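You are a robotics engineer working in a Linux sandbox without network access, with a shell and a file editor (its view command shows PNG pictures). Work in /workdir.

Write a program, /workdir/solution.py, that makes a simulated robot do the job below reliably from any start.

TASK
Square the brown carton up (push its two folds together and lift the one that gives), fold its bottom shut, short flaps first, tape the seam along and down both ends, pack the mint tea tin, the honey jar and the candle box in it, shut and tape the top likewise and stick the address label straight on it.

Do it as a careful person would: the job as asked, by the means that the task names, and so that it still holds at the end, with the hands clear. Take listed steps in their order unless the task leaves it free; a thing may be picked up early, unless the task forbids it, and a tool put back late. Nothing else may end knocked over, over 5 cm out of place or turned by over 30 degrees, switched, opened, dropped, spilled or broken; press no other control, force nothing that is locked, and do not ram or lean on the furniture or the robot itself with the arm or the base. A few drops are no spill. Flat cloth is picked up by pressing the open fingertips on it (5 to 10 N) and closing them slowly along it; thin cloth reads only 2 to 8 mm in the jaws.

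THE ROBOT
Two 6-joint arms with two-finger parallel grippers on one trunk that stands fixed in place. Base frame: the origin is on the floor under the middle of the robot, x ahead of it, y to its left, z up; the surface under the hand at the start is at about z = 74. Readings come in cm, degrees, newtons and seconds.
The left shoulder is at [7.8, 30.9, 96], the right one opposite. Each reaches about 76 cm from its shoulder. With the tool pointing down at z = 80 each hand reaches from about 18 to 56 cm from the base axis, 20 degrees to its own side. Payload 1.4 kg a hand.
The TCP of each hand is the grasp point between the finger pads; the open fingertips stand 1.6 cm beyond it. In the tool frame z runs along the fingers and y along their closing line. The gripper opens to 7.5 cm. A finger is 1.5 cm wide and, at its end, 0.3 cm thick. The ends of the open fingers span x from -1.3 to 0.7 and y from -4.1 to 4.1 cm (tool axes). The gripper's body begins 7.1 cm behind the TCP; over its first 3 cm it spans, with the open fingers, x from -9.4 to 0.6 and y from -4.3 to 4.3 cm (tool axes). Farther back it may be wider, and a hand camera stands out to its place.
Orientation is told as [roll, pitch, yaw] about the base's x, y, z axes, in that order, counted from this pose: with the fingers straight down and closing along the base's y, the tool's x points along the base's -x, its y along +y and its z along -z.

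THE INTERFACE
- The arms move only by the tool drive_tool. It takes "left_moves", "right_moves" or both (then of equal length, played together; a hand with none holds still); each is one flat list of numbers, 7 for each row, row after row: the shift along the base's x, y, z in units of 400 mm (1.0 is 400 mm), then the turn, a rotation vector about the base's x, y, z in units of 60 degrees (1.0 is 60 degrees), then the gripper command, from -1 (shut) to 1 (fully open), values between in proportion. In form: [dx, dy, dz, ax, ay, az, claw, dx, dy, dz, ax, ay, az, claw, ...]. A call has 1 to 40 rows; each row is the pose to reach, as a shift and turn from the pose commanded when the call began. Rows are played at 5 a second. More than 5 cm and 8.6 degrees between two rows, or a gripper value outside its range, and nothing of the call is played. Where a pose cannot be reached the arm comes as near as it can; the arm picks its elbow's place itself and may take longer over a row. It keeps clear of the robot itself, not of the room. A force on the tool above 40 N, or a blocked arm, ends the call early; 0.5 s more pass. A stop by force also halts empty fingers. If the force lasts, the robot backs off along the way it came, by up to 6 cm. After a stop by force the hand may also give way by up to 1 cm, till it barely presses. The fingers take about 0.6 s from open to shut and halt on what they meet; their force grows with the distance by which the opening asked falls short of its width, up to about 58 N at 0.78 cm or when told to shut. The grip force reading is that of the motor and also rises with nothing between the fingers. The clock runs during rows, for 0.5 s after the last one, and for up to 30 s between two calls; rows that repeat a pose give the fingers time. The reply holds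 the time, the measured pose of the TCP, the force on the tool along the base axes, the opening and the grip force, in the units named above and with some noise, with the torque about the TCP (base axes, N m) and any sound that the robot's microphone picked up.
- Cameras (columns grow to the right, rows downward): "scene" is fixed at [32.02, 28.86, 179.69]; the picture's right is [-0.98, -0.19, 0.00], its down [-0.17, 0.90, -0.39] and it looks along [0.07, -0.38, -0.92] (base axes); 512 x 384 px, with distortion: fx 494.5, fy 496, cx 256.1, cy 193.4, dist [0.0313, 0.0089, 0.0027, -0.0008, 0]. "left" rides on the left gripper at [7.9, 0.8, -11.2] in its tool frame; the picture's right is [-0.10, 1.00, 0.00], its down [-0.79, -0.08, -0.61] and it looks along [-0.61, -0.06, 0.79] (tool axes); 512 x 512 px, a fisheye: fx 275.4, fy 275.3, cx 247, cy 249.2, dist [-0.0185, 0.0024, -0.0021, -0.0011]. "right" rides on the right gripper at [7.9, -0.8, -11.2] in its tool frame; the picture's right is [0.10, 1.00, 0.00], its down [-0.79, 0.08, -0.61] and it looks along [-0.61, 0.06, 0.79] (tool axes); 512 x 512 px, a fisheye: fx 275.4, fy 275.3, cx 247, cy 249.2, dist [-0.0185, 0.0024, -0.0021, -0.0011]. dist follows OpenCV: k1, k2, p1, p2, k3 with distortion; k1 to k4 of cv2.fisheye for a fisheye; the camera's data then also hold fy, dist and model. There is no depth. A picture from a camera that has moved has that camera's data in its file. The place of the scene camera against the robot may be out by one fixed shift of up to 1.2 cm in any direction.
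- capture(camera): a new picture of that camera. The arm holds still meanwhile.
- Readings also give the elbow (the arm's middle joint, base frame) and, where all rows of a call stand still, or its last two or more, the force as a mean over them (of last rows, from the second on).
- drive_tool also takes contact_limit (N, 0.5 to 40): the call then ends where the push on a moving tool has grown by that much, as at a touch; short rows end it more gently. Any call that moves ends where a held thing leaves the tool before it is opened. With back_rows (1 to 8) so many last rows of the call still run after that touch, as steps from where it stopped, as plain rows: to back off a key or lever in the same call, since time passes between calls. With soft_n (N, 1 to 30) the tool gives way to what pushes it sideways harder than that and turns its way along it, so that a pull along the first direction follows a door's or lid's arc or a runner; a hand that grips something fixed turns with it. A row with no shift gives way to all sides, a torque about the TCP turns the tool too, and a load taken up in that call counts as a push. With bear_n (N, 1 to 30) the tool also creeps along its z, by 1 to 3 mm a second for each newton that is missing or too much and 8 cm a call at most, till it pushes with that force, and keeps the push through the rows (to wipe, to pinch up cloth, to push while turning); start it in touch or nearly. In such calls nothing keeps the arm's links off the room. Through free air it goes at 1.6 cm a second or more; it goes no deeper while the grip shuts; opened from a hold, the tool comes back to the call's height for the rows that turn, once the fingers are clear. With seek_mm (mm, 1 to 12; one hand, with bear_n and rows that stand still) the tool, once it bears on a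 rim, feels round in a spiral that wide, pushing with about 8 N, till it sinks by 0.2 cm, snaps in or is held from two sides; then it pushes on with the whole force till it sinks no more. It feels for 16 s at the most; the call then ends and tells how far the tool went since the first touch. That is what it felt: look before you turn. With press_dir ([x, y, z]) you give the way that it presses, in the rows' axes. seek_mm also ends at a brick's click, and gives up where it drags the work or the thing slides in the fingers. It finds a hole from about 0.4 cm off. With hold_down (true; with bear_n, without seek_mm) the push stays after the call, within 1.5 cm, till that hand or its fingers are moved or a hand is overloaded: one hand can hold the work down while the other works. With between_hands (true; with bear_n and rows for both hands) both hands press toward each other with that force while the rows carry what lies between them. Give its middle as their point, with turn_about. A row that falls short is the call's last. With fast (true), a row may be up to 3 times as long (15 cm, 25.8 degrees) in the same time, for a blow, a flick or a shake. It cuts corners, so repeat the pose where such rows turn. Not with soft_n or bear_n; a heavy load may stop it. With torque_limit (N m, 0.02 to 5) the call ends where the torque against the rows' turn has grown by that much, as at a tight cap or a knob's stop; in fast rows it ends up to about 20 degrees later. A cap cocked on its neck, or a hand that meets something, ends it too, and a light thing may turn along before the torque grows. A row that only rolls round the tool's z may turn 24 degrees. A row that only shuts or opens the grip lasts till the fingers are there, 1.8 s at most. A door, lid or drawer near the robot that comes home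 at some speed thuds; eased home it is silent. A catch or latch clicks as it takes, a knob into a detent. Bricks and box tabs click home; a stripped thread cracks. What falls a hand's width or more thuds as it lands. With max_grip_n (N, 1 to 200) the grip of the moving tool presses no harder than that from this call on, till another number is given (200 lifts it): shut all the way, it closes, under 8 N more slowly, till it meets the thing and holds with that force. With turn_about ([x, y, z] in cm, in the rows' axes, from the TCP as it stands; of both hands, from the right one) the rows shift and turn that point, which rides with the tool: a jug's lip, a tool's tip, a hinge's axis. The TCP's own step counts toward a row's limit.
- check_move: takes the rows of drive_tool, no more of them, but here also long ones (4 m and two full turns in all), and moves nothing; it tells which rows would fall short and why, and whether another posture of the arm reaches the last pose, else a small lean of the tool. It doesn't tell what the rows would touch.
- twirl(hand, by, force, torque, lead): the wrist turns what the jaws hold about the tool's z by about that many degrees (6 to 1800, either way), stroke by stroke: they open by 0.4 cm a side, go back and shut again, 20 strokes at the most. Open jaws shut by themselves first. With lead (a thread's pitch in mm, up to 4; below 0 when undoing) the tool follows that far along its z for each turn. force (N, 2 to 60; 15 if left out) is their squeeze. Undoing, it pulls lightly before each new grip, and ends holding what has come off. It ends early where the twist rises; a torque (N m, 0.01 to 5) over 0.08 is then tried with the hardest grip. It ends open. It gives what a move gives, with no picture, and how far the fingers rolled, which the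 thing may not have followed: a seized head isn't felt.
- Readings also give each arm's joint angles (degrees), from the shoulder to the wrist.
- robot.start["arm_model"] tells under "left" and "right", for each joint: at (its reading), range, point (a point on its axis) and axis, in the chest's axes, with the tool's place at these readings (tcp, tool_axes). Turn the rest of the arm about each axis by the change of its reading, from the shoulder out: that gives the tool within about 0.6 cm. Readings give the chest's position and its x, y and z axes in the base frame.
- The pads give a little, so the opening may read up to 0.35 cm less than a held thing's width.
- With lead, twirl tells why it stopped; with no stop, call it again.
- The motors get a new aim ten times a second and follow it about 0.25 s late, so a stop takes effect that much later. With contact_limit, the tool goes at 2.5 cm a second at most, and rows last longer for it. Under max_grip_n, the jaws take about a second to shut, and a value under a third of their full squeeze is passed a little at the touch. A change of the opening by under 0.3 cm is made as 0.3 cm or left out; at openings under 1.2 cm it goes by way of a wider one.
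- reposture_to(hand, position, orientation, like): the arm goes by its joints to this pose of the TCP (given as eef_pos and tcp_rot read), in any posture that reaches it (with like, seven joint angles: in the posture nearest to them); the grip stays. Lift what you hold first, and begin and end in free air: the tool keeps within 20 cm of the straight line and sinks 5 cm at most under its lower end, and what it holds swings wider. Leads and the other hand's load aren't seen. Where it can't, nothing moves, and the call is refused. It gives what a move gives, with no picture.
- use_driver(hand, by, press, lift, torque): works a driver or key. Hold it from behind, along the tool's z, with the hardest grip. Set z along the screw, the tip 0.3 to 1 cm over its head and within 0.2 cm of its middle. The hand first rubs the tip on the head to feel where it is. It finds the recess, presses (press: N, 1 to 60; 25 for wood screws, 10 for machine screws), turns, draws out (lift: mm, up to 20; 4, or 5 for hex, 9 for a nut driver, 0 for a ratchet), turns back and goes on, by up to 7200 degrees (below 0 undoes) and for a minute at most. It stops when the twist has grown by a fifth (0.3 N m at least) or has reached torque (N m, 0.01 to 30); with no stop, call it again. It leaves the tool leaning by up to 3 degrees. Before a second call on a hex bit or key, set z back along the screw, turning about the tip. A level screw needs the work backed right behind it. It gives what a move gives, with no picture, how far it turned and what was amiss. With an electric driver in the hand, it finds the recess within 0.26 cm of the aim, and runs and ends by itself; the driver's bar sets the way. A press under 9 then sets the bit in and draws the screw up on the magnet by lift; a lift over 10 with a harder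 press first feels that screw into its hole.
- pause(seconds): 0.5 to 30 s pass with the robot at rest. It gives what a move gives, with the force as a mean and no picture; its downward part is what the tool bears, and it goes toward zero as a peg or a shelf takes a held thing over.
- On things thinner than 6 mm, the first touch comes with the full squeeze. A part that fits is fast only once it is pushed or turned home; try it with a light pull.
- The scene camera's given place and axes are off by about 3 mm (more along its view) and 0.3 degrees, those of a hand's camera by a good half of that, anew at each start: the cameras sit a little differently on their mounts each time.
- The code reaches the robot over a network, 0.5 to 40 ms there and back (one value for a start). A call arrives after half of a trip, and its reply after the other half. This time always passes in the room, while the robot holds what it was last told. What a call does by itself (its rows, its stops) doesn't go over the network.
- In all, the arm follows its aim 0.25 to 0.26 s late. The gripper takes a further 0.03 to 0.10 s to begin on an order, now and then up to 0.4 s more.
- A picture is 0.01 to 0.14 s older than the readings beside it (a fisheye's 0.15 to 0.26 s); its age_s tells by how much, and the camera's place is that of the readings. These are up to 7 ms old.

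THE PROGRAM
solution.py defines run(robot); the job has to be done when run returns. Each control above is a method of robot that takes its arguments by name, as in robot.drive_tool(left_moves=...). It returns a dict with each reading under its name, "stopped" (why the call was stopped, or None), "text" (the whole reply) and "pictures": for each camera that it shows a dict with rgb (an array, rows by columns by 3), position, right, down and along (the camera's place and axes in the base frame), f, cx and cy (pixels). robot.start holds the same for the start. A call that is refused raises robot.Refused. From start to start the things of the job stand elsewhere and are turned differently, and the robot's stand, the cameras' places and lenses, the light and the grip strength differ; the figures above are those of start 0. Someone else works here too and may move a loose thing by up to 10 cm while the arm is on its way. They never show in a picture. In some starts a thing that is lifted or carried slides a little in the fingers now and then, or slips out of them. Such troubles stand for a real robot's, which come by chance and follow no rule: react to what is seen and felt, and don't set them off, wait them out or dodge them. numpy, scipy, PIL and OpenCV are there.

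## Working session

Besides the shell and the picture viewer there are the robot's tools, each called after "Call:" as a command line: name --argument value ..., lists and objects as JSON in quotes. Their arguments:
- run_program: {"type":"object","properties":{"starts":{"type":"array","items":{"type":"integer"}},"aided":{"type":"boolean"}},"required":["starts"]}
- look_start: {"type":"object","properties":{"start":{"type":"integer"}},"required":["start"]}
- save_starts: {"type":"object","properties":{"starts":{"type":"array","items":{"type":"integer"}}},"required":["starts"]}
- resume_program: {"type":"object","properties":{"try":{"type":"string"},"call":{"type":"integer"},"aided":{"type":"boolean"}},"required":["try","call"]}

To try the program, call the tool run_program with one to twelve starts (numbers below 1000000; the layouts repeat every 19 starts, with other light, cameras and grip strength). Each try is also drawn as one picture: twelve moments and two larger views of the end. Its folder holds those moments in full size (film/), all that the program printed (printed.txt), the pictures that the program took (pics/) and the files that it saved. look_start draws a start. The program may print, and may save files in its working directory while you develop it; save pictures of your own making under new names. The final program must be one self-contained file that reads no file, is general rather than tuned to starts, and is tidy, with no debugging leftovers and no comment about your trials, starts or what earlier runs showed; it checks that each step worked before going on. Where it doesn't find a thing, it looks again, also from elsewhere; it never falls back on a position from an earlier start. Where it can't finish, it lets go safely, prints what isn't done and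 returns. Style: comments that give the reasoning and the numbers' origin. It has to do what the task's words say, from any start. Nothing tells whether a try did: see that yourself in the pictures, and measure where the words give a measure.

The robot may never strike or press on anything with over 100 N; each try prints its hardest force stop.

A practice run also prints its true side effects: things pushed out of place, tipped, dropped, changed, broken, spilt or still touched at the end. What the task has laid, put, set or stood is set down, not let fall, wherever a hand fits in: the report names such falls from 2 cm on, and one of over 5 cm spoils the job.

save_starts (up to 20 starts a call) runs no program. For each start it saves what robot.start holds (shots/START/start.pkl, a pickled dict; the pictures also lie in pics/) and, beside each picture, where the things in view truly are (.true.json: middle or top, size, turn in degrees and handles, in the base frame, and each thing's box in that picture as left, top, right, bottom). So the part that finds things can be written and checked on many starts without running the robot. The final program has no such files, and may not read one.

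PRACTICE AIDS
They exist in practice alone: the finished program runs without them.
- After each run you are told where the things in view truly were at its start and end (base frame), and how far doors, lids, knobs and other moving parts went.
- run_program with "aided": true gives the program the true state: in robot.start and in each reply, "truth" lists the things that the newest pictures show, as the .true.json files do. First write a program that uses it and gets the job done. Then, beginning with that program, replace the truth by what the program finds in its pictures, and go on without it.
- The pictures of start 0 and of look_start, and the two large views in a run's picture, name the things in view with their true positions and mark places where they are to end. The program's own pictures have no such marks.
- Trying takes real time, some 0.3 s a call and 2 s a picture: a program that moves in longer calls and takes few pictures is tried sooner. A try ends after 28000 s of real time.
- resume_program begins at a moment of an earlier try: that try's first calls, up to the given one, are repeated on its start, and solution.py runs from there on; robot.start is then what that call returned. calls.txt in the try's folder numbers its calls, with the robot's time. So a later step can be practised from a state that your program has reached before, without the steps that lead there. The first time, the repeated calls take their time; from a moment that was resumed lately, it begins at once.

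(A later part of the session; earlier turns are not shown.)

```bash
cd /workdir && cat > lr.sh <<'E'
#!/bin/bash
# lr.sh RUN START FROMCALL TOCALL [STEP]: the log between two calls
awk -v a=$3 -v b=$4 -v s=${5:-1} '/^\[[0-9]+\]/{n=substr($1,2,length($1)-2)+0; k++; if (k%s && !/!!/) next} n>=a && n<=b' runs/$(printf %03d $1)_start$2/out.txt | sed -E "$([ -z "$M" ] && echo 's/      m -?[0-9]+ c -?[0-9.]+//g;') s/ F -?[0-9]+ -?[0-9]+ -?[0-9]+/$([ -n "$F" ] && echo '&')/g" | cut -c1-${W:-180}
E
chmod +x lr.sh; for s in 0 5; do ./lr.sh 94 $s 203 242 | grep -v "^  tips .* cost [0-9][0-9]" | head -44; echo; done
```

```text
[205] r 26.2 -28.0 98.2 e -0.1 0.0 0.0 | fb=-15 Bb=-13 lb=100 rb=100 th=87 29.9 -25.6 86.4 y-60 t90
[206] l 47.1 -13.9 97.6 e -0.3 0.2 -0.8 | Bb=-13 fb=-15 lb=100 rb=100 th=87 29.9 -25.6 86.4 y-60 t90
[207] l 47.1 -13.9 97.6 e -0.3 -0.1 -0.1 | Bb=-13 fb=-15 lb=100 rb=100 th=87 29.9 -25.6 86.4 y-60 t90
[208] l 47.1 -13.9 97.6 e -0.0 -0.0 0.1 | Bb=-13 fb=-15 lb=100 rb=100 th=87 29.9 -25.6 86.4 y-60 t90
[209] r 27.5 -27.0 96.3 e -0.2 0.1 -0.1 | l 47.3 -16.0 96.3 e 0.4 -0.1 0.4 | Bb=-13 fb=-15 lb=100 rb=100 th=87 29.9 -25.6 86.4 y-60 t90
[210] r 28.1 -26.7 96.7 e 0.1 -0.1 0.0 | l 46.8 -16.4 96.7 e 0.2 0.0 -0.1 | Bb=-13 fb=-15 lb=100 rb=100 th=87 29.9 -25.6 86.4 y-60 t90
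[211] r 28.6 -26.4 97.0 e 0.1 0.0 0.0 | l 46.2 -16.7 97.0 e 0.3 -0.1 0.3 | Bb=-13 fb=-15 lb=100 rb=100 th=87 29.9 -25.6 86.4 y-60 t90
[212] r 29.2 -26.0 97.3 e -0.1 -0.0 -0.1 | l 45.6 -17.0 97.3 e 0.0 0.2 -0.3 | Bb=-10 fb=-11 lb=98 rb=100 th=87 29.6 -25.8 86.4 y-60 t90
[213] r 29.9 -25.7 97.4 e 0.0 -0.0 0.0 | l 45.0 -17.4 97.4 e -0.0 0.1 -0.2 | Bb=-4 fb=-4 lb=98 rb=100 th=87 29.5 -25.8 86.4 y-60 t90
[214] r 30.5 -25.3 97.5 e 0.6 0.2 0.7 | l 44.4 -17.8 97.5 e -0.9 -0.3 -0.2 | Bb=4 fb=14 lb=98 rb=100 th=87 28.7 -26.2 86.4 y-60 t90
[215] r 31.1 -24.9 97.5 e 0.2 0.1 0.5 | l 43.7 -18.2 97.5 e -0.6 -0.2 0.2 | Bb=10 fb=16 lb=98 rb=100 Bt=2 th=87 28.9 -26.1 86.4 y-60 t90
[216] r 31.8 -24.5 97.4 e -0.6 -0.1 -0.7 | l 43.1 -18.5 97.4 e 0.3 0.2 -0.4 | fb=16 Bb=10 lb=98 rb=100 Bt=2 th=87 29.0 -25.9 86.4 y-60 t90
[217] r 32.4 -24.2 97.2 e -0.9 -0.4 -1.0 | l 42.5 -18.9 97.2 e 0.8 0.3 0.1 | fb=18 Bb=14 lb=98 rb=100 Bt=3 th=87 29.3 -25.7 86.4 y-60 t90
[218] r 33.0 -23.8 96.9 e -0.7 -0.5 -0.8 | l 41.9 -19.2 96.9 e 1.2 0.4 0.1 | fb=25 Bb=18 lb=98 rb=100 Bt=3 th=87 29.4 -25.7 86.4 y-60 t90
[219] r 33.5 -23.5 96.6 e -0.6 -0.5 -0.7 | l 41.3 -19.6 96.6 e 0.4 -0.2 0.7 | fb=32 Bb=34 lb=94 rb=100 Bt=4 th=88 29.7 -25.7 86.4 y-59 t90
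[220] r 34.1 -23.2 96.2 e 1.2 0.6 0.8 | l 40.8 -19.9 96.2 e -2.4 -0.9 0.1 | fb=16 lb=93 Bb=38 rb=100 th=87 34.3 -25.1 86.4 y-47 t90
[221] r 34.5 -22.9 95.7 e 0.4 0.4 0.3 | l 40.3 -20.2 95.7 e -1.7 -0.4 0.3 | fb=16 lb=93 Bb=39 rb=100 th=87 34.5 -25.1 86.4 y-46 t90
[222] r 35.0 -22.7 95.1 e -0.5 0.1 -0.3 | l 39.9 -20.4 95.1 e -0.8 -0.2 0.6 | fb=15 Bb=42 lb=93 rb=100 Bt=2 th=87 34.6 -25.1 86.4 y-46 t90
[223] r 35.3 -22.4 94.5 e -0.5 -0.0 -0.5 | l 39.5 -20.6 94.5 e 0.0 -0.0 0.7 | fb=14 lb=93 Bb=46 rb=100 Bt=5 th=87 35.4 -25.0 86.4 y-45 t90
[224] r 35.6 -22.3 93.8 e -0.4 -0.0 -0.3 | l 39.2 -20.8 93.8 e 0.8 -0.3 0.2 | fb=13 lb=93 Bb=55 rb=100 Bt=6 th=87 36.6 -25.1 86.4 y-41 t90
[225] r 35.9 -22.1 93.2 e -0.4 -0.2 -0.4 | l 39.0 -20.9 93.2 e 1.3 -0.2 0.5 | fb=13 lb=93 Bb=59 rb=100 Bt=8 th=87 37.0 -24.8 86.4 y-41 t90
[226] r 36.0 -22.0 92.4 e -0.3 -0.2 -0.4 | l 38.8 -21.0 92.4 e 0.5 1.0 -1.8 | fb=13 lb=93 Bb=83 rb=100 Bt=4 th=88 36.9 -22.9 86.4 y-41 t90
[227] r 36.1 -22.0 91.7 e -0.4 -0.2 -0.5 | l 38.7 -21.1 91.7 e 0.5 0.9 -1.3 | fb=13 lb=93 Bb=86 rb=100 Bt=4 th=88 36.9 -22.8 86.4 y-41 t90
[229] r 33.7 -23.4 96.5 e 0.2 0.1 0.1 | l 41.2 -19.7 96.5 e 0.2 -0.2 0.1 | fb=12 Bb=50 lb=93 rb=99 Bt=2 th=87 37.3 -22.0 86.4 y-44 t90
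[230] r 32.3 -24.3 99.0 e 0.2 0.0 0.2 | fb=12 Bb=50 lb=93 rb=99 Bt=2 th=87 37.3 -22.0 86.4 y-44 t90
[231] l 42.3 -17.8 98.4 e 0.0 -0.2 -0.1 | fb=12 Bb=50 lb=93 rb=99 Bt=2 th=87 37.3 -22.0 86.4 y-44 t90
[232] l 39.6 -7.1 103.7 e 0.0 -0.0 0.1 | fb=12 lb=93 Bb=50 rb=99 Bt=2 th=87 37.3 -22.0 86.4 y-44 t90
[234] r 29.3 -25.0 104.1 e 0.2 0.2 0.1 | fb=12 lb=93 Bb=50 rb=99 Bt=2 th=87 37.3 -22.0 86.4 y-44 t90
  LOOK carton 43.7 -15.9 -42.9 skew 86 moved 6.3 5.6 16.6 score 0.39 err 0.1 0.4 0.0 1.1
  FLAPS near 14 (0.38) far 50 (0.58) | true fb=12 lb=93 Bb=50 rb=99 th=87 37.3 -22.0 86.4 y-44 t90
  tips left cost 0 [[0.65, -0.4, -0.64], [0.65, -0.4, -0.64]]
[237] l 43.5 -9.8 98.4 e -0.1 -0.0 -0.4 | Bb=50 lb=93 fb=12 rb=99 th=87 37.3 -22.0 86.4 y-44 t90
[238] l 43.5 -9.8 98.4 e 0.0 0.1 -0.2 | Bb=50 lb=93 fb=12 rb=99 th=87 37.3 -22.0 86.4 y-44 t90
[239] l 43.5 -9.8 98.4 e 0.0 0.1 -0.2 | Bb=50 lb=93 fb=12 rb=99 th=87 37.3 -22.0 86.4 y-44 t90
[240] l 43.5 -9.8 98.4 e 0.0 0.1 -0.2 | Bb=50 lb=93 fb=12 rb=99 th=87 37.3 -22.0 86.4 y-44 t90
[241] l 45.1 -10.8 96.8 e -0.2 -0.1 0.3 | Bb=50 lb=93 fb=12 rb=99 th=87 37.3 -22.0 86.4 y-44 t90
[242] l 44.7 -11.3 96.4 e 0.2 0.1 0.3 | Bb=50 lb=93 fb=12 rb=99 th=87 37.3 -22.0 86.4 y-44 t90

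[204] r 32.1 -28.6 104.0 e -0.0 -0.0 0.0 | fb=-14 lb=89 rb=94 Bb=-13 th=88 30.7 -27.6 86.4 y-59 t90
  LOOK carton 37.6 -23.3 -60.0 skew 88 moved -0.0 0.2 0.3 score 0.51 err -0.3 -0.3 0.0 -1.0
  FLAPS left 90 (0.66) right 96 (0.72) | true fb=-14 lb=89 rb=94 Bb=-13 th=88 30.7 -27.6 86.4 y-59 t90
  tips left cost 9 [[-0.3, -0.94, -0.17], [-0.21, -0.92, -0.34]]
[207] r 26.9 -29.7 98.5 e -0.0 0.1 0.0 | fb=-14 lb=89 rb=94 Bb=-13 th=88 30.7 -27.6 86.4 y-59 t90
[208] l 48.3 -15.5 96.8 e -0.0 -0.1 -0.6 | Bb=-13 fb=-14 lb=89 rb=94 th=88 30.7 -27.6 86.4 y-59 t90
[209] l 48.3 -15.5 96.8 e 0.0 -0.2 -0.1 | Bb=-13 fb=-14 lb=89 rb=94 th=88 30.7 -27.6 86.4 y-59 t90
[210] l 48.3 -15.5 96.8 e 0.0 -0.1 -0.2 | Bb=-13 fb=-14 lb=89 rb=94 th=88 30.7 -27.6 86.4 y-59 t90
[211] l 48.3 -15.5 96.8 e 0.1 -0.0 -0.2 | Bb=-13 fb=-14 lb=89 rb=94 th=88 30.7 -27.6 86.4 y-59 t90
[212] r 27.7 -28.8 96.3 e -0.2 0.0 -0.0 | l 47.6 -17.8 96.3 e -0.1 0.2 0.6 | fb=-14 Bb=-13 lb=89 rb=94 th=88 30.7 -27.6 86.4 y-59 t90
[213] r 28.2 -28.5 96.7 e 0.1 -0.1 0.0 | l 47.0 -18.2 96.7 e 0.3 0.1 0.4 | fb=-14 Bb=-13 lb=89 rb=94 th=88 30.7 -27.6 86.4 y-59 t90
[214] r 28.8 -28.1 97.0 e -0.0 0.0 -0.1 | l 46.4 -18.5 97.0 e 0.0 0.2 -0.4 | Bb=-13 fb=-14 lb=89 rb=94 th=88 30.7 -27.6 86.4 y-59 t90
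[215] r 29.4 -27.8 97.3 e 0.0 0.1 -0.1 | l 45.8 -18.8 97.3 e -0.2 -0.0 -0.2 | Bb=-11 fb=-12 lb=89 rb=94 th=87 30.7 -27.6 86.4 y-60 t90
[216] r 30.1 -27.4 97.4 e 0.0 -0.1 0.0 | l 45.2 -19.2 97.4 e -0.4 -0.1 -0.3 | Bb=-5 fb=-6 lb=89 rb=94 th=87 30.6 -27.8 86.5 y-62 t90
[217] r 30.7 -27.0 97.5 e 0.2 0.1 0.2 | l 44.6 -19.6 97.5 e -0.8 -0.3 -0.3 | fb=8 lb=89 rb=94 th=87 29.9 -27.9 86.8 y-62 t91
[218] r 31.3 -26.7 97.5 e -0.1 0.1 -0.1 | l 43.9 -19.9 97.5 e -0.1 0.0 -0.3 | Bb=3 fb=10 lb=89 rb=94 th=87 30.3 -27.7 86.5 y-63 t90
[219] r 32.0 -26.3 97.4 e -0.2 -0.0 -0.1 | l 43.3 -20.3 97.4 e 0.3 0.1 -0.3 | Bb=10 fb=12 lb=89 rb=94 th=87 30.6 -27.5 86.4 y-64 t90
[220] r 32.6 -25.9 97.2 e -0.3 -0.1 -0.1 | l 42.7 -20.7 97.2 e 0.8 0.4 -0.1 | Bb=10 fb=17 lb=89 rb=94 th=87 30.6 -27.4 86.4 y-64 t90
[221] r 33.2 -25.6 96.9 e -0.4 -0.2 0.0 | l 42.1 -21.0 96.9 e 1.1 0.5 0.1 | Bb=14 fb=22 lb=89 rb=94 th=87 30.6 -27.4 86.4 y-64 t90
[222] r 33.8 -25.3 96.6 e -0.2 -0.2 -0.1 | l 41.5 -21.3 96.6 e 1.2 0.5 0.3 | Bb=19 fb=31 lb=89 rb=94 th=87 30.5 -27.5 86.4 y-65 t90
[223] r 34.3 -25.0 96.2 e -0.2 -0.3 -0.5 | l 41.0 -21.6 96.2 e 0.6 0.2 0.4 | Bb=29 fb=45 lb=89 rb=94 ft=4 th=87 30.1 -27.7 86.4 y-65 t90
[224] r 34.8 -24.7 95.7 e -0.3 -0.3 -0.5 | l 40.5 -21.9 95.7 e 0.6 0.2 0.6 | Bb=36 fb=52 lb=89 rb=94 ft=4 th=87 30.1 -27.7 86.4 y-65 t90
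[225] r 35.2 -24.4 95.1 e 0.4 0.1 -0.1 | l 40.1 -22.2 95.1 e -3.5 -1.8 0.8 | fb=54 Bb=53 lb=89 rb=94 Bt=4 th=87 31.0 -27.2 86.4 y-65 t90
  !! RETRY the left hand is held up ['st_bottom', 'fold_bottom', 'bend_until', 'bend_pair', 'push_flaps', 'follow']
[226] l 36.9 -21.2 98.8 e 0.2 -0.1 -0.1 | fb=47 Bb=26 lb=89 rb=94 Bt=2 th=87 32.2 -26.6 86.4 y-63 t90
[227] r 34.9 -24.7 99.2 e 0.2 0.1 0.3 | fb=26 lb=89 Bb=26 rb=94 Bt=2 th=87 33.6 -25.7 86.4 y-63 t90
[228] l 37.0 -18.7 101.7 e 0.2 0.0 -0.2 | fb=26 lb=89 Bb=26 rb=94 Bt=2 th=87 33.6 -25.7 86.4 y-63 t90
[229] r 33.9 -26.0 103.0 e 0.2 -0.1 0.0 | fb=26 lb=89 Bb=26 rb=94 Bt=2 th=87 33.6 -25.7 86.4 y-63 t90
[230] l 28.5 47.5 104.1 e 0.1 0.1 -0.1 | fb=26 lb=89 Bb=26 rb=94 th=87 33.6 -25.7 86.4 y-63 t90
[231] r 28.2 -45.3 103.9 e -0.0 0.0 0.1 | fb=26 rb=94 Bb=26 lb=89 th=87 33.6 -25.7 86.4 y-63 t90
  place carton 36.9 -20.9 -57.7 cost 0.1
  tips left cost 9 [[-0.3, -0.94, -0.17], [-0.21, -0.92, -0.34]]
[232] r 26.9 -29.7 98.5 e -0.1 -0.1 -0.1 | fb=26 lb=89 rb=94 Bb=26 th=87 33.6 -25.7 86.4 y-63 t90
[233] r 26.9 -29.7 98.5 e -0.0 0.1 -0.0 | fb=26 lb=89 rb=94 Bb=26 th=87 33.6 -25.7 86.4 y-63 t90
[234] l 48.3 -15.5 96.8 e -0.4 -0.2 -0.3 | Bb=26 fb=26 lb=89 rb=94 Bt=2 th=87 33.6 -25.7 86.4 y-63 t90
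[235] l 48.3 -15.5 96.8 e -0.2 -0.2 -0.1 | Bb=26 fb=26 lb=89 rb=94 Bt=2 th=87 33.6 -25.7 86.4 y-63 t90
[236] l 48.3 -15.5 96.8 e 0.1 -0.3 0.6 | Bb=26 fb=26 lb=89 rb=94 Bt=2 th=87 33.6 -25.7 86.4 y-63 t90
[237] l 48.3 -15.5 96.8 e 0.1 -0.0 0.2 | Bb=26 fb=26 lb=89 rb=94 Bt=2 th=87 33.6 -25.7 86.4 y-63 t90
[238] r 27.7 -28.8 96.3 e -0.1 0.1 0.1 | l 47.6 -17.8 96.3 e 0.2 0.4 -0.5 | Bb=26 fb=26 lb=89 rb=94 Bt=2 th=87 33.6 -25.7 86.4 y-63 t90
[239] r 28.2 -28.5 96.7 e 0.1 -0.2 -0.0 | l 47.0 -18.2 96.7 e 0.6 0.1 1.1 | Bb=26 fb=26 lb=89 rb=94 Bt=2 th=87 33.6 -25.7 86.4 y-63 t90
[240] r 28.8 -28.1 97.0 e 0.0 0.1 -0.1 | l 46.4 -18.5 97.0 e -0.1 0.2 -0.8 | Bb=26 fb=26 lb=89 rb=94 Bt=2 th=87 33.6 -25.7 86.4 y-63 t90
[241] r 29.4 -27.8 97.3 e 0.1 -0.1 0.1 | l 45.8 -18.8 97.3 e -0.5 -0.1 -0.9 | Bb=26 fb=26 lb=89 rb=94 th=87 33.5 -25.7 86.4 y-63 t90
[242] r 30.1 -27.4 97.4 e 0.7 0.0 0.3 | l 45.2 -19.2 97.4 e -1.3 -0.6 0.6 | Bb=26 fb=26 lb=89 rb=94 th=87 32.7 -26.1 86.4 y-64 t90
```

```bash
cd /workdir && for s in 12 15 18; do ./lr.sh 94 $s 211 229 | grep  "| l" | sed -E 's/ [0-9.-]+ [0-9.-]+ [0-9.]+ e / /g' | cut -c1-110; echo; done
```

```text
[212] r -0.2 0.1 0.1 | l -0.2 -0.0 0.1 | Bb=-14 fb=-14 lb=101 rb=101 th=87 31.8 -23.8 86.4 y-57 t90
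[213] r 0.2 -0.1 -0.0 | l 0.1 -0.1 -0.1 | Bb=-14 fb=-14 lb=101 rb=101 th=87 31.8 -23.8 86.4 y-57 t90
[214] r 0.0 0.1 0.0 | l 0.1 0.0 0.1 | Bb=-14 fb=-14 lb=101 rb=101 th=87 31.8 -23.8 86.4 y-57 t90
[215] r -0.1 0.0 -0.0 | l -0.0 0.1 -0.1 | Bb=-11 fb=-12 lb=101 rb=101 th=87 31.8 -23.8 86.4 y-57 t90
[216] r 0.0 0.1 0.0 | l -0.3 -0.1 0.0 | Bb=-4 fb=-5 lb=99 rb=98 th=87 31.7 -23.8 86.4 y-57 t90
[217] r 0.4 -0.1 0.1 | l -1.1 -0.4 -0.1 | Bb=7 fb=5 lb=96 rb=96 th=87 31.6 -24.3 86.5 y-55 t90
[218] r 0.0 -0.1 -0.0 | l -0.4 -0.1 -0.1 | Bb=8 fb=8 lb=95 rb=96 th=87 31.6 -24.1 86.4 y-56 t90
[219] r -0.1 -0.0 -0.0 | l 0.1 0.2 -0.1 | Bb=10 fb=12 lb=95 rb=96 th=87 31.6 -23.9 86.4 y-57 t90
[220] r -0.2 -0.0 -0.0 | l 0.5 0.3 0.0 | Bb=13 fb=18 lb=95 rb=96 th=87 31.7 -23.8 86.4 y-57 t90
[221] r -0.2 -0.1 -0.0 | l 0.7 0.4 0.1 | Bb=17 fb=24 lb=95 rb=96 th=87 31.7 -23.8 86.4 y-57 t90
[222] r -0.1 -0.0 -0.1 | l 0.8 0.4 0.2 | Bb=22 fb=32 lb=95 rb=96 th=87 31.7 -23.8 86.4 y-57 t90
[223] r -0.2 -0.0 -0.1 | l 0.8 0.4 0.3 | Bb=28 fb=40 lb=95 rb=96 th=87 31.7 -23.8 86.4 y-57 t90
[224] r -0.2 -0.1 -0.3 | l 0.6 0.2 0.4 | Bb=36 fb=48 lb=95 rb=96 th=87 31.6 -23.9 86.4 y-57 t90
[225] r -0.2 -0.1 -0.3 | l 0.5 0.2 0.4 | Bb=45 fb=54 lb=95 rb=96 th=87 31.6 -23.9 86.4 y-57 t90
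[226] r -0.2 -0.1 -0.3 | l -0.6 -0.7 0.2 | fb=61 Bb=63 lb=95 rb=96 th=87 31.6 -23.9 86.4 y-57 t90
[227] r 0.1 0.1 0.1 | l -1.5 -0.6 -1.4 | fb=64 Bb=84 lb=95 rb=96 Bt=4 th=88 32.1 -23.6 86.4 y-57 t90
[228] r 0.1 0.1 0.1 | l -1.2 -0.2 -1.0 | fb=72 Bb=88 lb=95 rb=96 Bt=4 th=88 32.1 -23.6 86.4 y-57 t90
[229] r 0.2 0.0 0.2 | l -0.7 -0.0 -0.7 | fb=77 Bb=90 lb=95 rb=96 Bt=5 th=88 32.2 -23.6 86.4 y-57 t90

[211] r 0.1 -0.1 -0.0 | l 0.2 -0.0 -0.1 | Bb=-13 fb=-15 lb=95 rb=94 th=90 31.6 -23.9 86.4 y-59 t90
[212] r 0.1 -0.0 0.2 | l 0.0 0.0 -0.0 | Bb=-13 fb=-15 lb=95 rb=94 th=90 31.6 -23.9 86.4 y-59 t90
[213] r 0.1 -0.0 0.2 | l -0.0 -0.1 -0.1 | Bb=-11 fb=-13 lb=95 rb=94 th=90 31.6 -24.0 86.4 y-59 t90
[214] r -0.0 0.1 -0.0 | l -0.3 0.1 -0.2 | Bb=-6 fb=-6 lb=95 rb=94 th=89 31.3 -24.1 86.4 y-57 t90
[215] r 0.1 -0.1 0.0 | l -0.7 -0.2 -0.2 | Bb=-3 fb=9 lb=95 rb=94 th=87 30.5 -24.5 86.4 y-56 t90
[216] r 0.1 -0.1 0.0 | l -0.1 0.2 -0.2 | Bb=-2 fb=15 lb=95 rb=94 th=87 30.6 -24.4 86.4 y-56 t90
[217] r 0.0 -0.0 -0.2 | l 0.2 0.1 -0.0 | Bb=9 fb=18 lb=95 rb=94 Bt=2 th=87 31.1 -24.2 86.4 y-56 t90
[218] r -0.3 0.2 -0.2 | l 0.6 0.3 0.1 | fb=22 Bb=12 lb=95 rb=94 Bt=2 th=87 31.3 -24.1 86.4 y-57 t90
[219] r -0.2 -0.0 -0.2 | l 0.9 0.4 0.4 | fb=29 Bb=17 lb=95 rb=94 Bt=2 th=87 31.3 -24.2 86.4 y-57 t90
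[220] r -0.1 -0.0 -0.4 | l 0.8 0.3 0.5 | fb=38 Bb=23 lb=95 rb=94 Bt=2 th=87 31.4 -24.2 86.4 y-57 t90
[221] r -0.3 -0.1 -0.4 | l 0.2 -0.2 0.4 | fb=44 Bb=40 lb=95 rb=94 Bt=2 th=87 31.4 -24.2 86.4 y-57 t90
[222] r -0.1 0.0 -0.3 | l -0.8 -0.7 0.4 | fb=51 Bb=57 lb=95 rb=94 Bt=4 th=88 31.6 -24.1 86.4 y-57 t90
[223] r 0.4 0.0 0.4 | l -1.7 -0.6 0.0 | fb=47 Bb=69 lb=95 rb=94 Bt=3 th=88 32.7 -23.7 86.4 y-56 t90
[224] r 0.5 0.0 0.9 | l -1.2 -0.2 -1.0 | fb=48 Bb=81 lb=95 rb=94 Bt=6 ft=-2 th=88 33.2 -23.4 86.4 y-56 t90
[225] r 0.6 0.1 0.9 | l -0.6 0.1 -0.7 | fb=55 Bb=83 lb=95 rb=94 Bt=7 ft=-2 th=88 33.2 -23.4 86.4 y-56 t90
[226] r 0.4 -0.0 0.7 | l -0.4 0.2 -0.7 | fb=64 Bb=88 lb=95 rb=94 Bt=7 ft=-2 th=88 33.2 -23.4 86.4 y-56 t90
[227] r 0.2 -0.1 0.5 | l -0.3 0.2 -0.2 | fb=74 Bb=90 lb=95 rb=94 Bt=6 th=88 33.1 -23.5 86.4 y-56 t90
[228] r 0.5 0.1 1.2 | l 0.1 0.5 0.4 | fb=74 Bb=90 lb=95 rb=94 Bt=8 ft=-4 th=88 33.4 -23.3 86.4 y-56 t90

[213] r -0.1 0.0 -0.1 | l 0.4 0.2 0.5 | Bb=-13 fb=-14 lb=96 rb=94 th=89 31.8 -27.1 86.4 y-59 t90
[214] r -0.0 -0.2 -0.1 | l 0.0 0.2 -0.1 | Bb=-13 fb=-14 lb=96 rb=94 th=89 31.8 -27.1 86.4 y-59 t90
[215] r -0.0 0.2 0.1 | l -0.1 0.2 -0.3 | Bb=-13 fb=-14 lb=96 rb=94 th=89 31.8 -27.1 86.4 y-58 t90
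[216] r 0.0 0.0 0.0 | l -0.3 0.1 -0.1 | Bb=-11 fb=-11 lb=96 rb=94 th=88 31.5 -27.2 86.4 y-58 t89
[217] r 0.1 -0.0 0.0 | l -0.4 -0.1 -0.3 | Bb=-6 fb=-4 lb=96 rb=94 th=87 31.2 -27.5 86.4 y-57 t90
[218] r 0.4 -0.1 0.4 | l -1.0 -0.4 -0.4 | Bb=-3 fb=12 lb=96 rb=94 th=87 30.3 -28.3 86.4 y-56 t90
[219] r -0.0 0.1 0.0 | l -0.2 0.1 -0.5 | Bb=-3 fb=14 lb=96 rb=94 th=87 30.4 -28.2 86.4 y-56 t90
[220] r -0.3 -0.0 -0.4 | l 0.2 0.3 -0.4 | Bb=3 fb=16 lb=96 rb=94 th=87 30.6 -28.0 86.4 y-56 t90
[221] r -0.2 -0.1 -0.3 | l 0.5 0.4 -0.3 | Bb=10 fb=20 lb=96 rb=94 th=87 30.9 -27.8 86.4 y-57 t90
[222] r -0.0 0.1 -0.1 | l 0.8 0.5 -0.1 | Bb=14 fb=26 lb=96 rb=94 th=87 30.9 -27.8 86.4 y-57 t90
[223] r -0.2 0.0 0.0 | l 1.2 0.4 0.0 | Bb=17 fb=31 lb=96 rb=94 th=87 31.0 -27.8 86.4 y-58 t90
[224] r -0.1 -0.1 -0.2 | l 1.3 0.0 0.5 | Bb=21 fb=41 lb=96 rb=94 ft=2 th=87 30.8 -28.0 86.4 y-58 t90
[225] r -0.1 -0.1 -0.3 | l -0.9 -0.7 1.2 | fb=48 Bb=42 lb=96 rb=94 ft=3 th=87 30.7 -28.0 86.4 y-58 t90
[226] r 0.0 -0.1 0.1 | l -1.1 -0.7 0.8 | fb=50 Bb=52 lb=96 rb=94 Bt=3 th=87 31.0 -27.8 86.4 y-58 t90
[227] r 0.2 0.0 0.3 | l -0.7 -0.5 0.8 | fb=55 Bb=57 lb=96 rb=94 Bt=5 th=87 31.2 -27.7 86.4 y-58 t90
[228] r 0.3 0.0 0.4 | l -0.7 -0.4 0.5 | fb=60 Bb=66 lb=96 rb=94 Bt=6 th=87 31.3 -27.7 86.4 y-58 t90
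[229] r 0.4 0.0 0.5 | l -0.2 0.3 -0.3 | fb=66 Bb=76 lb=96 rb=94 Bt=6 th=87 31.3 -27.7 86.4 y-58 t90
```

```bash
cd /workdir && ./lr.sh 94 12 340 372 | sed -E 's/ [0-9.-]+ [0-9.-]+ [0-9.]+ e / /g' | cut -c1-130; echo; ./lr.sh 94 12 644 708 | sed -E 's/ [0-9.-]+ [0-9.-]+ [0-9.]+ e / /g' | cut -c1-110
```

```text
[340] r -0.1 -0.0 -0.1 | rb=94 lb=92 th=87 45.9 -10.4 79.0 y-76 t90
[341] l -0.1 0.0 -0.2 | lb=92 th=87 45.9 -10.4 79.0 y-76 t90
[342] l 0.1 0.0 -0.1 | lb=92 th=87 45.9 -10.4 79.0 y-76 t90
[343] r -0.3 -0.1 -0.2 | l -0.0 0.1 -0.1 | lb=92 th=87 45.9 -10.4 79.0 y-76 t90
[344] r 0.5 0.1 0.2 | l 0.1 -0.2 0.3 | lb=92 th=87 45.9 -10.4 79.0 y-76 t90
[345] r 0.3 0.0 0.0 | l -0.1 -0.0 0.1 | lb=92 th=87 45.7 -10.5 79.0 y-76 t90
[346] r 0.1 0.0 0.1 | l -0.3 -0.0 0.0 | lb=92 ft=-3 Bt=-4 th=87 45.4 -10.7 79.0 y-77 t90
[347] r -0.1 0.0 -0.0 | l -0.3 -0.1 -0.0 | lb=92 ft=-8 Bt=-10 th=87 45.5 -10.8 79.0 y-77 t90
[348] r 0.0 0.0 -0.1 | l -0.3 -0.1 -0.1 | lb=92 ft=-15 Bt=-14 th=87 45.5 -10.8 79.0 y-77 t90
[349] r 0.7 0.2 0.1 | l -0.4 -0.1 -0.1 | lb=92 ft=-20 Bt=-15 th=87 45.5 -10.8 79.0 y-77 t90
[350] r 0.7 0.2 0.2 | l -0.3 -0.1 -0.1 | lb=92 ft=-29 Bt=-21 th=87 45.5 -10.8 79.0 y-77 t90
[351] r -0.1 0.0 -0.1 | l -0.2 -0.0 -0.2 | lb=92 ft=-37 Bt=-35 th=87 45.5 -10.8 79.0 y-77 t90
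[352] r -0.1 -0.0 -0.2 | l 0.2 0.1 -0.3 | lb=92 Bt=-43 ft=-48 th=87 45.5 -10.8 79.0 y-77 t90
[353] r 0.1 0.0 -0.1 | l -0.1 -0.0 -0.1 | lb=92 Bt=-47 ft=-51 th=87 45.5 -10.8 79.0 y-77 t90
[354] r 0.0 -0.0 -0.2 | l -0.0 -0.0 -0.3 | lb=92 Bt=-56 ft=-59 th=87 45.5 -10.8 79.0 y-77 t90
[355] r 0.1 0.0 -0.1 | l -0.1 0.0 -0.3 | lb=92 Bt=-57 ft=-61 th=87 45.5 -10.8 79.0 y-77 t90
[357] r -0.1 -0.0 0.1 | l -0.1 0.0 -0.3 | lb=92 ft=-35 Bt=-33 th=87 45.6 -10.9 79.0 y-77 t90
[358] r 0.1 0.0 -0.2 | lb=92 ft=-35 Bt=-33 th=87 45.6 -10.9 79.0 y-77 t90
[359] l 0.0 0.2 -0.5 | lb=92 ft=-35 Bt=-33 th=87 45.6 -10.9 79.0 y-77 t90
[360] l 0.1 0.1 0.0 | rb=93 lb=92 Bt=-33 ft=-35 th=87 45.6 -10.9 79.0 y-77 t90
[362] r 0.2 -0.2 -0.0 | rb=93 lb=92 Bt=-33 ft=-35 th=87 45.6 -10.9 79.0 y-77 t90
  LOOK carton 38.2 -12.3 -77.8 skew 92 moved -0.2 -0.3 -1.0 score 0.52 err -0.1 0.0 0.0 -0.8
  FLAPS near -33 (0.74) far -33 (0.46) | true rb=93 lb=92 Bt=-33 ft=-35 th=87 45.6 -10.9 79.0 y-77 t90
  tips left cost 1 [[0.28, -0.2, -0.94], [0.17, 0.0, -0.98]]
  tips right cost 1 [[-0.14, 0.1, -0.98], [-0.14, 0.1, -0.98]]
  tips left cost 1 [[0.11, -0.33, -0.94], [0.0, 0.0, -1.0]]
  tips right cost 1 [[-0.14, 0.1, -0.98], [-0.14, 0.1, -0.98]]
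[365] l 0.1 0.2 -0.2 | lb=92 Bt=-33 ft=-35 th=87 45.6 -10.9 79.0 y-77 t90
[366] l 0.0 0.1 -0.2 | lb=92 Bt=-33 ft=-35 th=87 45.6 -10.9 79.0 y-77 t90
[367] l -0.0 0.1 -0.5 | lb=92 Bt=-33 ft=-35 th=87 45.6 -10.9 79.0 y-77 t90
[368] l -0.1 0.1 -0.4 | lb=92 Bt=-33 ft=-35 th=87 45.6 -10.9 79.0 y-77 t90
[369] r -0.2 0.0 -0.1 | lb=92 rb=93 Bt=-33 ft=-35 th=87 45.6 -10.9 79.0 y-77 t90
[370] r 0.1 0.1 0.0 | lb=92 rb=93 Bt=-33 ft=-35 th=87 45.6 -10.9 79.0 y-77 t90
[371] l -0.0 -0.1 0.5 | r 0.1 -0.1 0.1 | rb=93 lb=92 Bt=-33 ft=-35 th=87 45.6 -10.9 79.0 y-77 t90
[372] l 0.2 -0.4 0.2 | r 0.2 0.0 -0.1 | rb=93 lb=92 Bt=-33 ft=-35 th=87 45.6 -10.9 79.0 y-77 t90

[644] l 0.7 0.1 0.8 | rb=93 rt=159 lt=91 ft=-15 th=87 45.6 -13.2 79.0 y-76 t90
[646] r 0.3 0.1 -0.2 | rb=93 rt=97 lt=92 ft=-16 Bt=-33 th=87 45.6 -13.2 79.0 y-76 t90
[647] r 0.4 0.4 0.0 | rb=93 lt=92 rt=97 ft=-16 Bt=-33 th=87 45.6 -13.2 79.0 y-76 t90
  tips right cost 3 [[0.46, -0.2, -0.87], [0.61, -0.21, -0.77]]
[648] r -0.0 0.2 -0.3 | rb=93 lt=93 Bt=-33 ft=-17 rt=97 th=87 45.6 -13.2 79.0 y-76 t90
[649] r 0.2 0.3 -0.2 | rb=93 lt=93 Bt=-33 ft=-17 rt=97 th=87 45.6 -13.2 79.0 y-76 t90
[650] r -0.2 0.0 -0.3 | rb=93 lt=93 Bt=-33 ft=-17 rt=97 th=87 45.6 -13.2 79.0 y-76 t90
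[651] r -0.1 0.1 -0.1 | rb=93 lt=93 Bt=-33 ft=-17 rt=97 th=87 45.6 -13.2 79.0 y-76 t90
[652] r 0.0 -0.1 0.4 | rb=93 Bt=-33 lt=93 ft=-17 rt=97 th=87 45.6 -13.2 79.0 y-76 t90
[653] r 0.4 0.2 0.5 | rb=93 Bt=-33 lt=93 ft=-17 rt=97 th=87 45.6 -13.2 79.0 y-76 t90
[654] r 0.1 0.2 0.3 | rb=93 Bt=-31 lt=93 ft=-17 rt=97 th=87 45.6 -13.2 79.0 y-76 t90
[655] r 0.2 0.2 0.4 | rb=93 Bt=-25 lt=93 ft=-17 rt=97 th=87 45.6 -13.2 79.0 y-76 t90
[656] r 0.2 0.0 -0.1 | rb=93 Bt=-22 lt=93 ft=-17 rt=97 th=87 45.6 -13.2 79.0 y-76 t90
[657] r 0.1 -0.0 -0.2 | rb=93 Bt=-17 lt=93 ft=-17 rt=97 th=87 45.6 -13.2 79.0 y-76 t90
[658] r -0.1 -0.2 -0.2 | Bt=-12 lt=93 ft=-17 rt=97 th=87 45.6 -13.2 79.0 y-76 t90
[659] r -0.3 -0.3 -0.3 | Bt=-8 lt=93 ft=-17 rt=97 th=87 45.6 -13.2 79.0 y-76 t90
[660] r -0.2 -0.2 -0.2 | lt=93 ft=-17 rt=97 th=87 45.6 -13.2 79.0 y-76 t90
[661] r -0.2 -0.2 -0.3 | Bt=8 lt=93 ft=-17 rt=97 th=87 45.6 -13.2 79.0 y-76 t90
[662] r 0.3 0.5 0.4 | Bt=20 lt=93 ft=-17 rt=97 th=87 45.6 -13.2 79.0 y-76 t90
[663] r -0.2 0.0 -0.2 | Bt=23 lt=93 ft=-17 rt=97 th=87 45.6 -13.2 79.0 y-76 t90
[664] r -0.3 -0.0 -0.1 | Bt=28 lt=93 ft=-17 rt=97 th=87 45.6 -13.2 79.0 y-76 t90
[665] r -0.2 0.0 -0.3 | Bt=37 lt=93 ft=-17 rt=97 th=87 45.6 -13.2 79.0 y-76 t90
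[666] r -0.3 -0.0 -0.2 | Bt=42 lt=93 ft=-17 rt=97 th=87 45.6 -13.2 79.0 y-76 t90
[667] r -0.3 -0.1 -0.2 | Bt=50 lt=93 ft=-17 rt=97 th=87 45.6 -13.2 79.0 y-76 t90
[668] r -0.4 -0.1 -0.2 | Bt=57 lt=93 ft=-17 rt=97 th=87 45.6 -13.2 79.0 y-76 t90
[669] r -0.4 -0.1 -0.4 | Bt=66 lt=93 ft=-17 rt=97 th=87 45.6 -13.2 79.0 y-76 t90
[670] r -0.4 -0.1 -0.4 | Bt=74 lt=93 rt=97 ft=-17 th=87 45.6 -13.2 79.0 y-76 t90
[671] r -0.5 -0.1 -0.3 | Bt=80 lt=93 rt=97 ft=-17 th=87 45.6 -13.2 79.0 y-76 t90
[672] r 0.2 0.0 0.0 | Bt=84 lt=93 rt=97 ft=-18 th=87 45.6 -13.2 79.0 y-76 t90
[673] r 0.3 0.1 0.2 | rb=93 Bt=87 lt=93 rt=97 ft=-18 th=87 45.6 -13.2 79.0 y-76 t90
[674] l 0.1 -0.0 -0.2 | rb=93 Bt=87 rt=97 lt=89 ft=-18 th=87 45.6 -13.2 79.0 y-76 t90
  tips left cost 8 [[-0.1, -0.86, -0.5], [-0.05, -0.64, -0.77]]
[675] l -0.0 -0.1 -0.4 | rb=93 Bt=87 rt=97 ft=-18 lt=89 th=87 45.6 -13.2 79.0 y-76 t90
[676] l -0.2 -0.1 -0.4 | rb=93 Bt=87 rt=97 ft=-18 lt=89 th=87 45.6 -13.2 79.0 y-76 t90
[677] l -0.1 -0.0 -0.0 | rb=93 Bt=87 rt=97 ft=-18 lt=89 th=87 45.6 -13.2 79.0 y-76 t90
[678] l 0.1 0.1 0.7 | rb=93 Bt=87 rt=97 ft=-18 lt=89 th=87 45.6 -13.2 79.0 y-76 t90
[679] l 0.0 0.1 0.4 | rb=93 Bt=87 rt=97 ft=-18 lt=89 th=87 45.6 -13.2 79.0 y-76 t90
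[680] l 0.1 0.2 -0.4 | rb=93 Bt=87 rt=97 ft=-18 lt=89 th=87 45.6 -13.2 79.0 y-76 t90
[681] l -0.1 -0.1 -0.1 | rb=93 Bt=87 rt=97 ft=-18 lt=89 th=87 45.6 -13.2 79.0 y-76 t90
[682] l -0.6 -0.2 0.4 | rb=93 Bt=87 rt=97 ft=-13 lt=89 th=87 45.6 -13.2 79.0 y-76 t90
[683] l -0.6 -0.3 0.2 | rb=93 Bt=87 rt=97 ft=-7 lt=89 th=87 45.6 -13.2 79.0 y-76 t90
[684] l -0.1 -0.1 0.1 | rb=92 Bt=87 rt=97 ft=-5 lt=89 th=87 45.6 -13.2 79.0 y-76 t90
[685] l 0.2 0.1 -0.3 | rb=92 Bt=87 rt=97 ft=-2 lt=89 th=87 45.6 -13.2 79.0 y-76 t90
[686] l 0.3 0.2 -0.3 | rb=92 Bt=87 rt=97 ft=4 lt=89 th=87 45.6 -13.2 79.0 y-76 t90
[687] l 0.2 -0.1 -0.0 | rb=92 Bt=87 rt=97 ft=12 lt=89 th=87 45.6 -13.2 79.0 y-76 t90
[688] l -0.0 0.1 -0.1 | rb=92 Bt=87 rt=97 ft=20 lt=89 th=87 45.6 -13.2 79.0 y-76 t90
[689] l 0.3 0.2 -0.1 | rb=92 Bt=87 rt=97 ft=23 lt=89 th=87 45.6 -13.2 79.0 y-76 t90
[690] l 0.4 0.2 -0.1 | rb=92 Bt=87 rt=97 ft=28 lt=89 th=87 45.6 -13.2 79.0 y-76 t90
[691] l 0.4 0.3 0.0 | rb=92 Bt=87 rt=97 ft=34 lt=89 th=87 45.6 -13.2 79.0 y-76 t90
[692] l 0.4 0.2 -0.0 | rb=92 Bt=87 ft=41 rt=97 lt=89 th=87 45.6 -13.2 79.0 y-76 t90
[693] l 0.3 0.1 0.0 | rb=92 Bt=87 ft=48 rt=97 lt=89 th=87 45.6 -13.2 79.0 y-76 t90
[694] l 0.2 0.0 0.0 | rb=92 Bt=87 ft=55 rt=97 lt=89 th=87 45.6 -13.2 79.0 y-76 t90
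[695] l 0.2 -0.1 0.1 | rb=92 Bt=87 ft=60 rt=97 lt=89 th=87 45.6 -13.2 79.0 y-76 t90
[696] l 0.2 -0.1 0.2 | rb=92 Bt=87 ft=65 lt=89 rt=97 th=87 45.6 -13.2 79.0 y-76 t90
[697] l 0.2 -0.1 0.0 | rb=92 Bt=87 lt=89 ft=73 rt=97 th=87 45.6 -13.2 79.0 y-76 t90
[698] l 0.1 -0.1 0.1 | rb=92 Bt=87 lt=89 ft=79 rt=97 th=87 45.6 -13.2 79.0 y-76 t90
[699] l 0.1 -0.1 -0.1 | rb=92 Bt=87 lt=90 ft=84 rt=97 th=87 45.6 -13.2 79.0 y-76 t90
[701] r 0.3 0.4 0.1 | l 0.3 0.2 -0.3 | Bt=51 ft=49 lt=89 rt=97 th=87 45.6 -13.2 79.0 y-76 t90
[702] r 0.4 0.5 0.0 | ft=49 Bt=51 lt=89 rt=97 th=87 45.6 -13.2 79.0 y-76 t90
[703] l 0.1 0.1 -0.4 | Bt=51 ft=49 lt=89 rt=97 th=87 45.6 -13.2 79.0 y-76 t90
[704] l 0.2 0.1 -0.1 | rb=92 Bt=51 rt=97 ft=49 lt=89 th=87 45.6 -13.2 79.0 y-76 t90
[706] r 0.2 0.1 -0.1 | rb=92 Bt=51 rt=97 lt=89 ft=49 th=87 45.6 -13.2 79.0 y-76 t90
  LOOK carton 38.3 -14.8 -77.5 skew 92 moved -0.0 -0.1 -1.3 score 0.49 err 0.1 -0.0 0.0 -1.5
  FLAPS near 51 (0.38) far 50 (0.65) | true rb=92 Bt=51 rt=97 lt=89 ft=49 th=87 45.6 -13.2 79.0 y-76 t90
MARK top call 708 cpu 99 clock None
```

```bash
cd /workdir && ./lr.sh 94 15 315 445 | grep -E "\| l|\| r|LOOK|FLAPS|RETRY|place|hand" | sed -E 's/ [0-9.-]+ [0-9.-]+ [0-9.]+ e / /g' | cut -c1-130 | head -64
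```

```text
[316] l 0.1 -0.2 0.2 | lb=94 rb=93 th=87 46.7 -14.1 89.5 y-34 t180
  hand stand the carton up right [-0.5  5.5  0.3  3.5  8.2  1.8] (1013) 1
[318] r 0.0 0.1 -0.1 | lb=94 rb=93 th=87 46.7 -14.1 89.5 y-34 t180
  LOOK carton 46.5 -14.9 -34.6 skew 92 moved 0.2 0.3 0.3 score 0.42 err 0.1 0.5 0.0 -0.6
[321] r -0.1 0.1 -0.2 | lb=94 rb=93 th=87 46.7 -14.1 89.5 y-34 t180
[322] r 0.4 0.0 0.6 gap 0.29 | lb=94 rb=93 ft=-6 th=87 46.8 -14.1 89.5 y-34 t180
[323] r 0.5 0.1 -0.5 gap 0.29 | lb=92 rb=92 ft=-2 th=87 48.7 -12.6 82.7 y-73 t95
[324] r -0.3 -0.2 -0.3 gap 0.29 | lb=92 rb=92 ft=-2 th=87 47.6 -13.0 82.8 y-74 t93
[325] r -0.2 -0.1 -0.3 gap 0.29 | lb=92 rb=92 ft=-2 th=87 47.8 -13.0 82.8 y-74 t94
[326] r 0.2 0.0 -0.3 gap 0.29 | lb=92 rb=92 ft=-2 th=87 48.3 -12.8 82.8 y-74 t95
[327] r 0.4 -0.1 0.5 gap 0.29 | lb=92 rb=92 ft=2 th=87 48.3 -12.9 79.7 y-74 t92
[328] r 0.1 -0.1 0.2 | lb=92 rb=92 th=87 48.5 -13.0 79.5 y-74 t90
[329] r 0.4 -0.0 0.8 | lb=92 rb=92 th=87 48.5 -13.0 79.5 y-74 t90
[330] l -0.3 -0.1 -0.2 | lb=92 rb=92 th=87 48.5 -13.0 79.5 y-74 t90
[332] r 0.0 -0.1 -0.1 | lb=92 th=87 48.5 -13.0 79.5 y-74 t90
  LOOK carton 40.8 -16.6 -74.4 skew 94 moved 0.8 -0.2 -0.6 score 0.39 (0.17) err 0.1 -0.1 -0.5 -0.4
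[335] r 0.0 0.1 -0.1 | rb=92 lb=92 th=87 48.5 -13.0 79.5 y-74 t90
[336] l -0.1 -0.1 -0.1 | lb=92 th=87 48.5 -13.0 79.5 y-74 t90
[337] l 0.2 -0.2 -0.0 | lb=92 th=87 48.5 -13.0 79.5 y-74 t90
[338] l 0.2 -0.1 -0.0 | lb=92 th=87 48.5 -13.0 79.5 y-74 t90
[339] l 0.2 -0.1 -0.2 | lb=92 th=87 48.5 -13.0 79.5 y-74 t90
[340] r -0.1 0.0 -0.0 | l -0.2 0.6 -0.3 | lb=92 th=87 48.5 -13.0 79.5 y-74 t90
[341] r 0.1 0.1 -0.1 | l 0.1 -0.2 0.7 | lb=92 th=87 48.5 -13.0 79.5 y-74 t90
[342] r 0.3 0.0 -0.0 | l -0.1 -0.3 0.6 | lb=92 th=87 48.4 -13.0 79.6 y-74 t91
[343] r 0.3 0.0 0.1 | l -0.0 -0.2 0.3 | lb=92 Bt=-4 ft=-3 th=87 48.4 -13.0 79.5 y-75 t90
[344] r -0.1 0.0 0.0 | l 0.0 -0.2 -0.1 | lb=92 Bt=-11 ft=-8 th=87 48.2 -13.1 79.5 y-76 t90
[345] r 0.0 0.0 -0.0 | l -0.2 -0.2 -0.4 | lb=92 ft=-14 Bt=-16 th=87 48.2 -13.1 79.5 y-76 t90
[346] r 0.6 0.2 0.1 | l -0.8 -0.3 -0.2 | lb=92 ft=-14 Bt=-16 th=87 48.2 -13.1 79.5 y-76 t90
[347] r 1.0 0.2 0.3 | l -1.3 -0.4 -0.1 | lb=92 ft=-16 Bt=-19 th=87 48.2 -13.2 79.4 y-76 t90
[348] r 0.0 0.0 -0.2 | l -0.8 -0.2 -0.3 | lb=92 ft=-31 Bt=-39 th=87 48.2 -13.2 79.4 y-76 t90
[349] r 0.2 0.1 -0.1 | l -0.4 -0.1 -0.5 | lb=92 ft=-45 Bt=-44 th=87 48.2 -13.2 79.4 y-76 t90
[350] r 0.3 0.1 0.0 | l -0.2 0.1 -0.4 | lb=92 Bt=-51 ft=-55 th=87 48.2 -13.2 79.4 y-75 t90
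[351] r -0.2 0.1 -0.1 | l 0.9 0.7 -0.4 | rb=92 Bt=-57 ft=-74 th=87 48.0 -13.1 79.7 y-75 t92
[352] r -0.6 0.0 -0.0 | l 1.2 0.9 -0.1 | rb=92 Bt=-58 ft=-76 th=87 47.9 -13.1 79.8 y-76 t93
[354] r 0.1 0.1 0.0 | l 0.3 0.1 -0.1 | rb=92 ft=-34 Bt=-29 th=87 45.5 -13.2 79.8 y-73 t93
[355] r 0.2 0.1 0.0 | rb=92 ft=-34 Bt=-29 th=87 45.4 -13.2 79.8 y-72 t93
[356] l 0.3 0.0 -0.2 | rb=92 ft=-34 Bt=-29 th=87 44.6 -13.0 79.8 y-71 t93
[357] l -0.1 -0.0 0.4 | rb=92 Bt=-29 ft=-33 th=87 44.4 -12.9 79.4 y-70 t90
[359] r -0.1 -0.1 -0.1 | rb=92 lb=92 ft=-33 Bt=-29 th=87 44.4 -12.9 79.4 y-70 t90
  LOOK carton 36.8 -17.4 -69.8 skew 94 moved -4.0 -0.7 4.6 score 0.34 err 0.1 -0.4 -0.4 0.2
  FLAPS near -30 (0.42) far 3 (0.31) | true rb=92 lb=92 ft=-33 Bt=-29 th=87 44.4 -12.9 79.4 y-70 t90
[362] r -0.1 0.0 -0.1 | rb=92 lb=92 Bt=-29 ft=-33 th=87 44.4 -12.9 79.4 y-70 t90
[363] r -0.1 -0.0 -0.1 | rb=92 lb=92 Bt=-29 ft=-33 th=87 44.4 -12.9 79.4 y-70 t90
[364] l -0.3 0.3 -0.5 | lb=92 Bt=-29 ft=-33 th=87 44.4 -12.9 79.4 y-70 t90
[365] l -0.1 0.1 -0.3 | lb=92 Bt=-29 ft=-33 th=87 44.4 -12.9 79.4 y-70 t90
[366] l -0.1 0.1 -0.3 | lb=92 Bt=-29 ft=-33 th=87 44.4 -12.9 79.4 y-70 t90
[367] l -0.1 0.0 -0.3 | lb=92 Bt=-29 ft=-33 th=87 44.4 -12.9 79.4 y-70 t90
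[368] r 0.0 0.0 0.1 | l 0.5 -0.5 0.6 | lb=92 Bt=-29 ft=-33 th=87 44.4 -12.9 79.4 y-70 t90
[369] r 0.2 -0.1 -0.1 | l -0.0 0.1 0.0 | lb=92 Bt=-29 ft=-33 th=87 44.4 -12.9 79.4 y-70 t90
[370] r 0.1 0.0 -0.0 | l -0.0 0.0 0.2 | lb=92 Bt=-29 ft=-33 th=87 44.4 -12.9 79.4 y-70 t90
[371] r 0.2 0.0 0.1 | l 0.4 0.1 0.2 | lb=92 Bt=-29 ft=-33 th=87 44.3 -12.9 79.5 y-70 t91
[372] r -0.0 -0.0 -0.0 | l 1.1 0.8 0.2 | lb=92 Bt=-29 ft=-33 th=87 44.1 -12.9 79.8 y-70 t93
[373] r -0.0 0.1 0.1 | l 0.9 0.9 -0.2 | lb=92 ft=-34 Bt=-30 th=87 44.0 -13.0 79.8 y-71 t93
[374] r -0.4 0.2 -0.1 | l 0.1 -0.0 -0.2 | lb=92 ft=-35 Bt=-34 th=87 43.8 -13.4 79.9 y-72 t93
[375] r -0.5 0.1 -0.1 | l -0.3 -0.2 -0.1 | lb=92 ft=-40 Bt=-39 th=87 43.7 -13.5 79.8 y-72 t93
[376] r -0.4 0.0 -0.1 | l -0.6 -0.2 -0.4 | lb=92 ft=-43 Bt=-44 th=87 43.7 -13.4 79.5 y-72 t92
[377] r 0.0 0.0 0.1 | l -0.6 -0.2 -0.6 | lb=92 ft=-46 Bt=-47 th=87 43.7 -13.5 79.0 y-72 t90
[378] r 0.1 0.1 0.2 | l -0.8 -0.2 -0.4 | lb=92 ft=-50 Bt=-51 th=87 43.8 -13.4 79.0 y-72 t90
[379] r 0.3 0.1 0.4 | l -0.9 -0.2 -0.4 | lb=92 ft=-57 Bt=-52 th=87 43.8 -13.4 79.0 y-72 t90
[380] r 0.1 0.0 0.1 | l -0.9 -0.3 -0.3 | lb=92 ft=-61 Bt=-59 th=87 43.8 -13.4 79.0 y-72 t90
[382] r 0.0 0.1 -0.0 | l -0.1 0.1 -0.4 | lb=92 ft=-39 Bt=-34 th=87 43.9 -13.4 79.0 y-72 t90
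[383] r 0.0 0.1 -0.0 | lb=92 ft=-39 Bt=-34 th=87 43.9 -13.4 79.0 y-72 t90
[384] l 0.1 0.1 -0.2 | lb=92 ft=-39 Bt=-34 th=87 43.9 -13.4 79.0 y-72 t90
[385] l -0.1 0.0 -0.2 | rb=91 lb=92 Bt=-34 ft=-39 th=87 43.9 -13.4 79.0 y-72 t90
```

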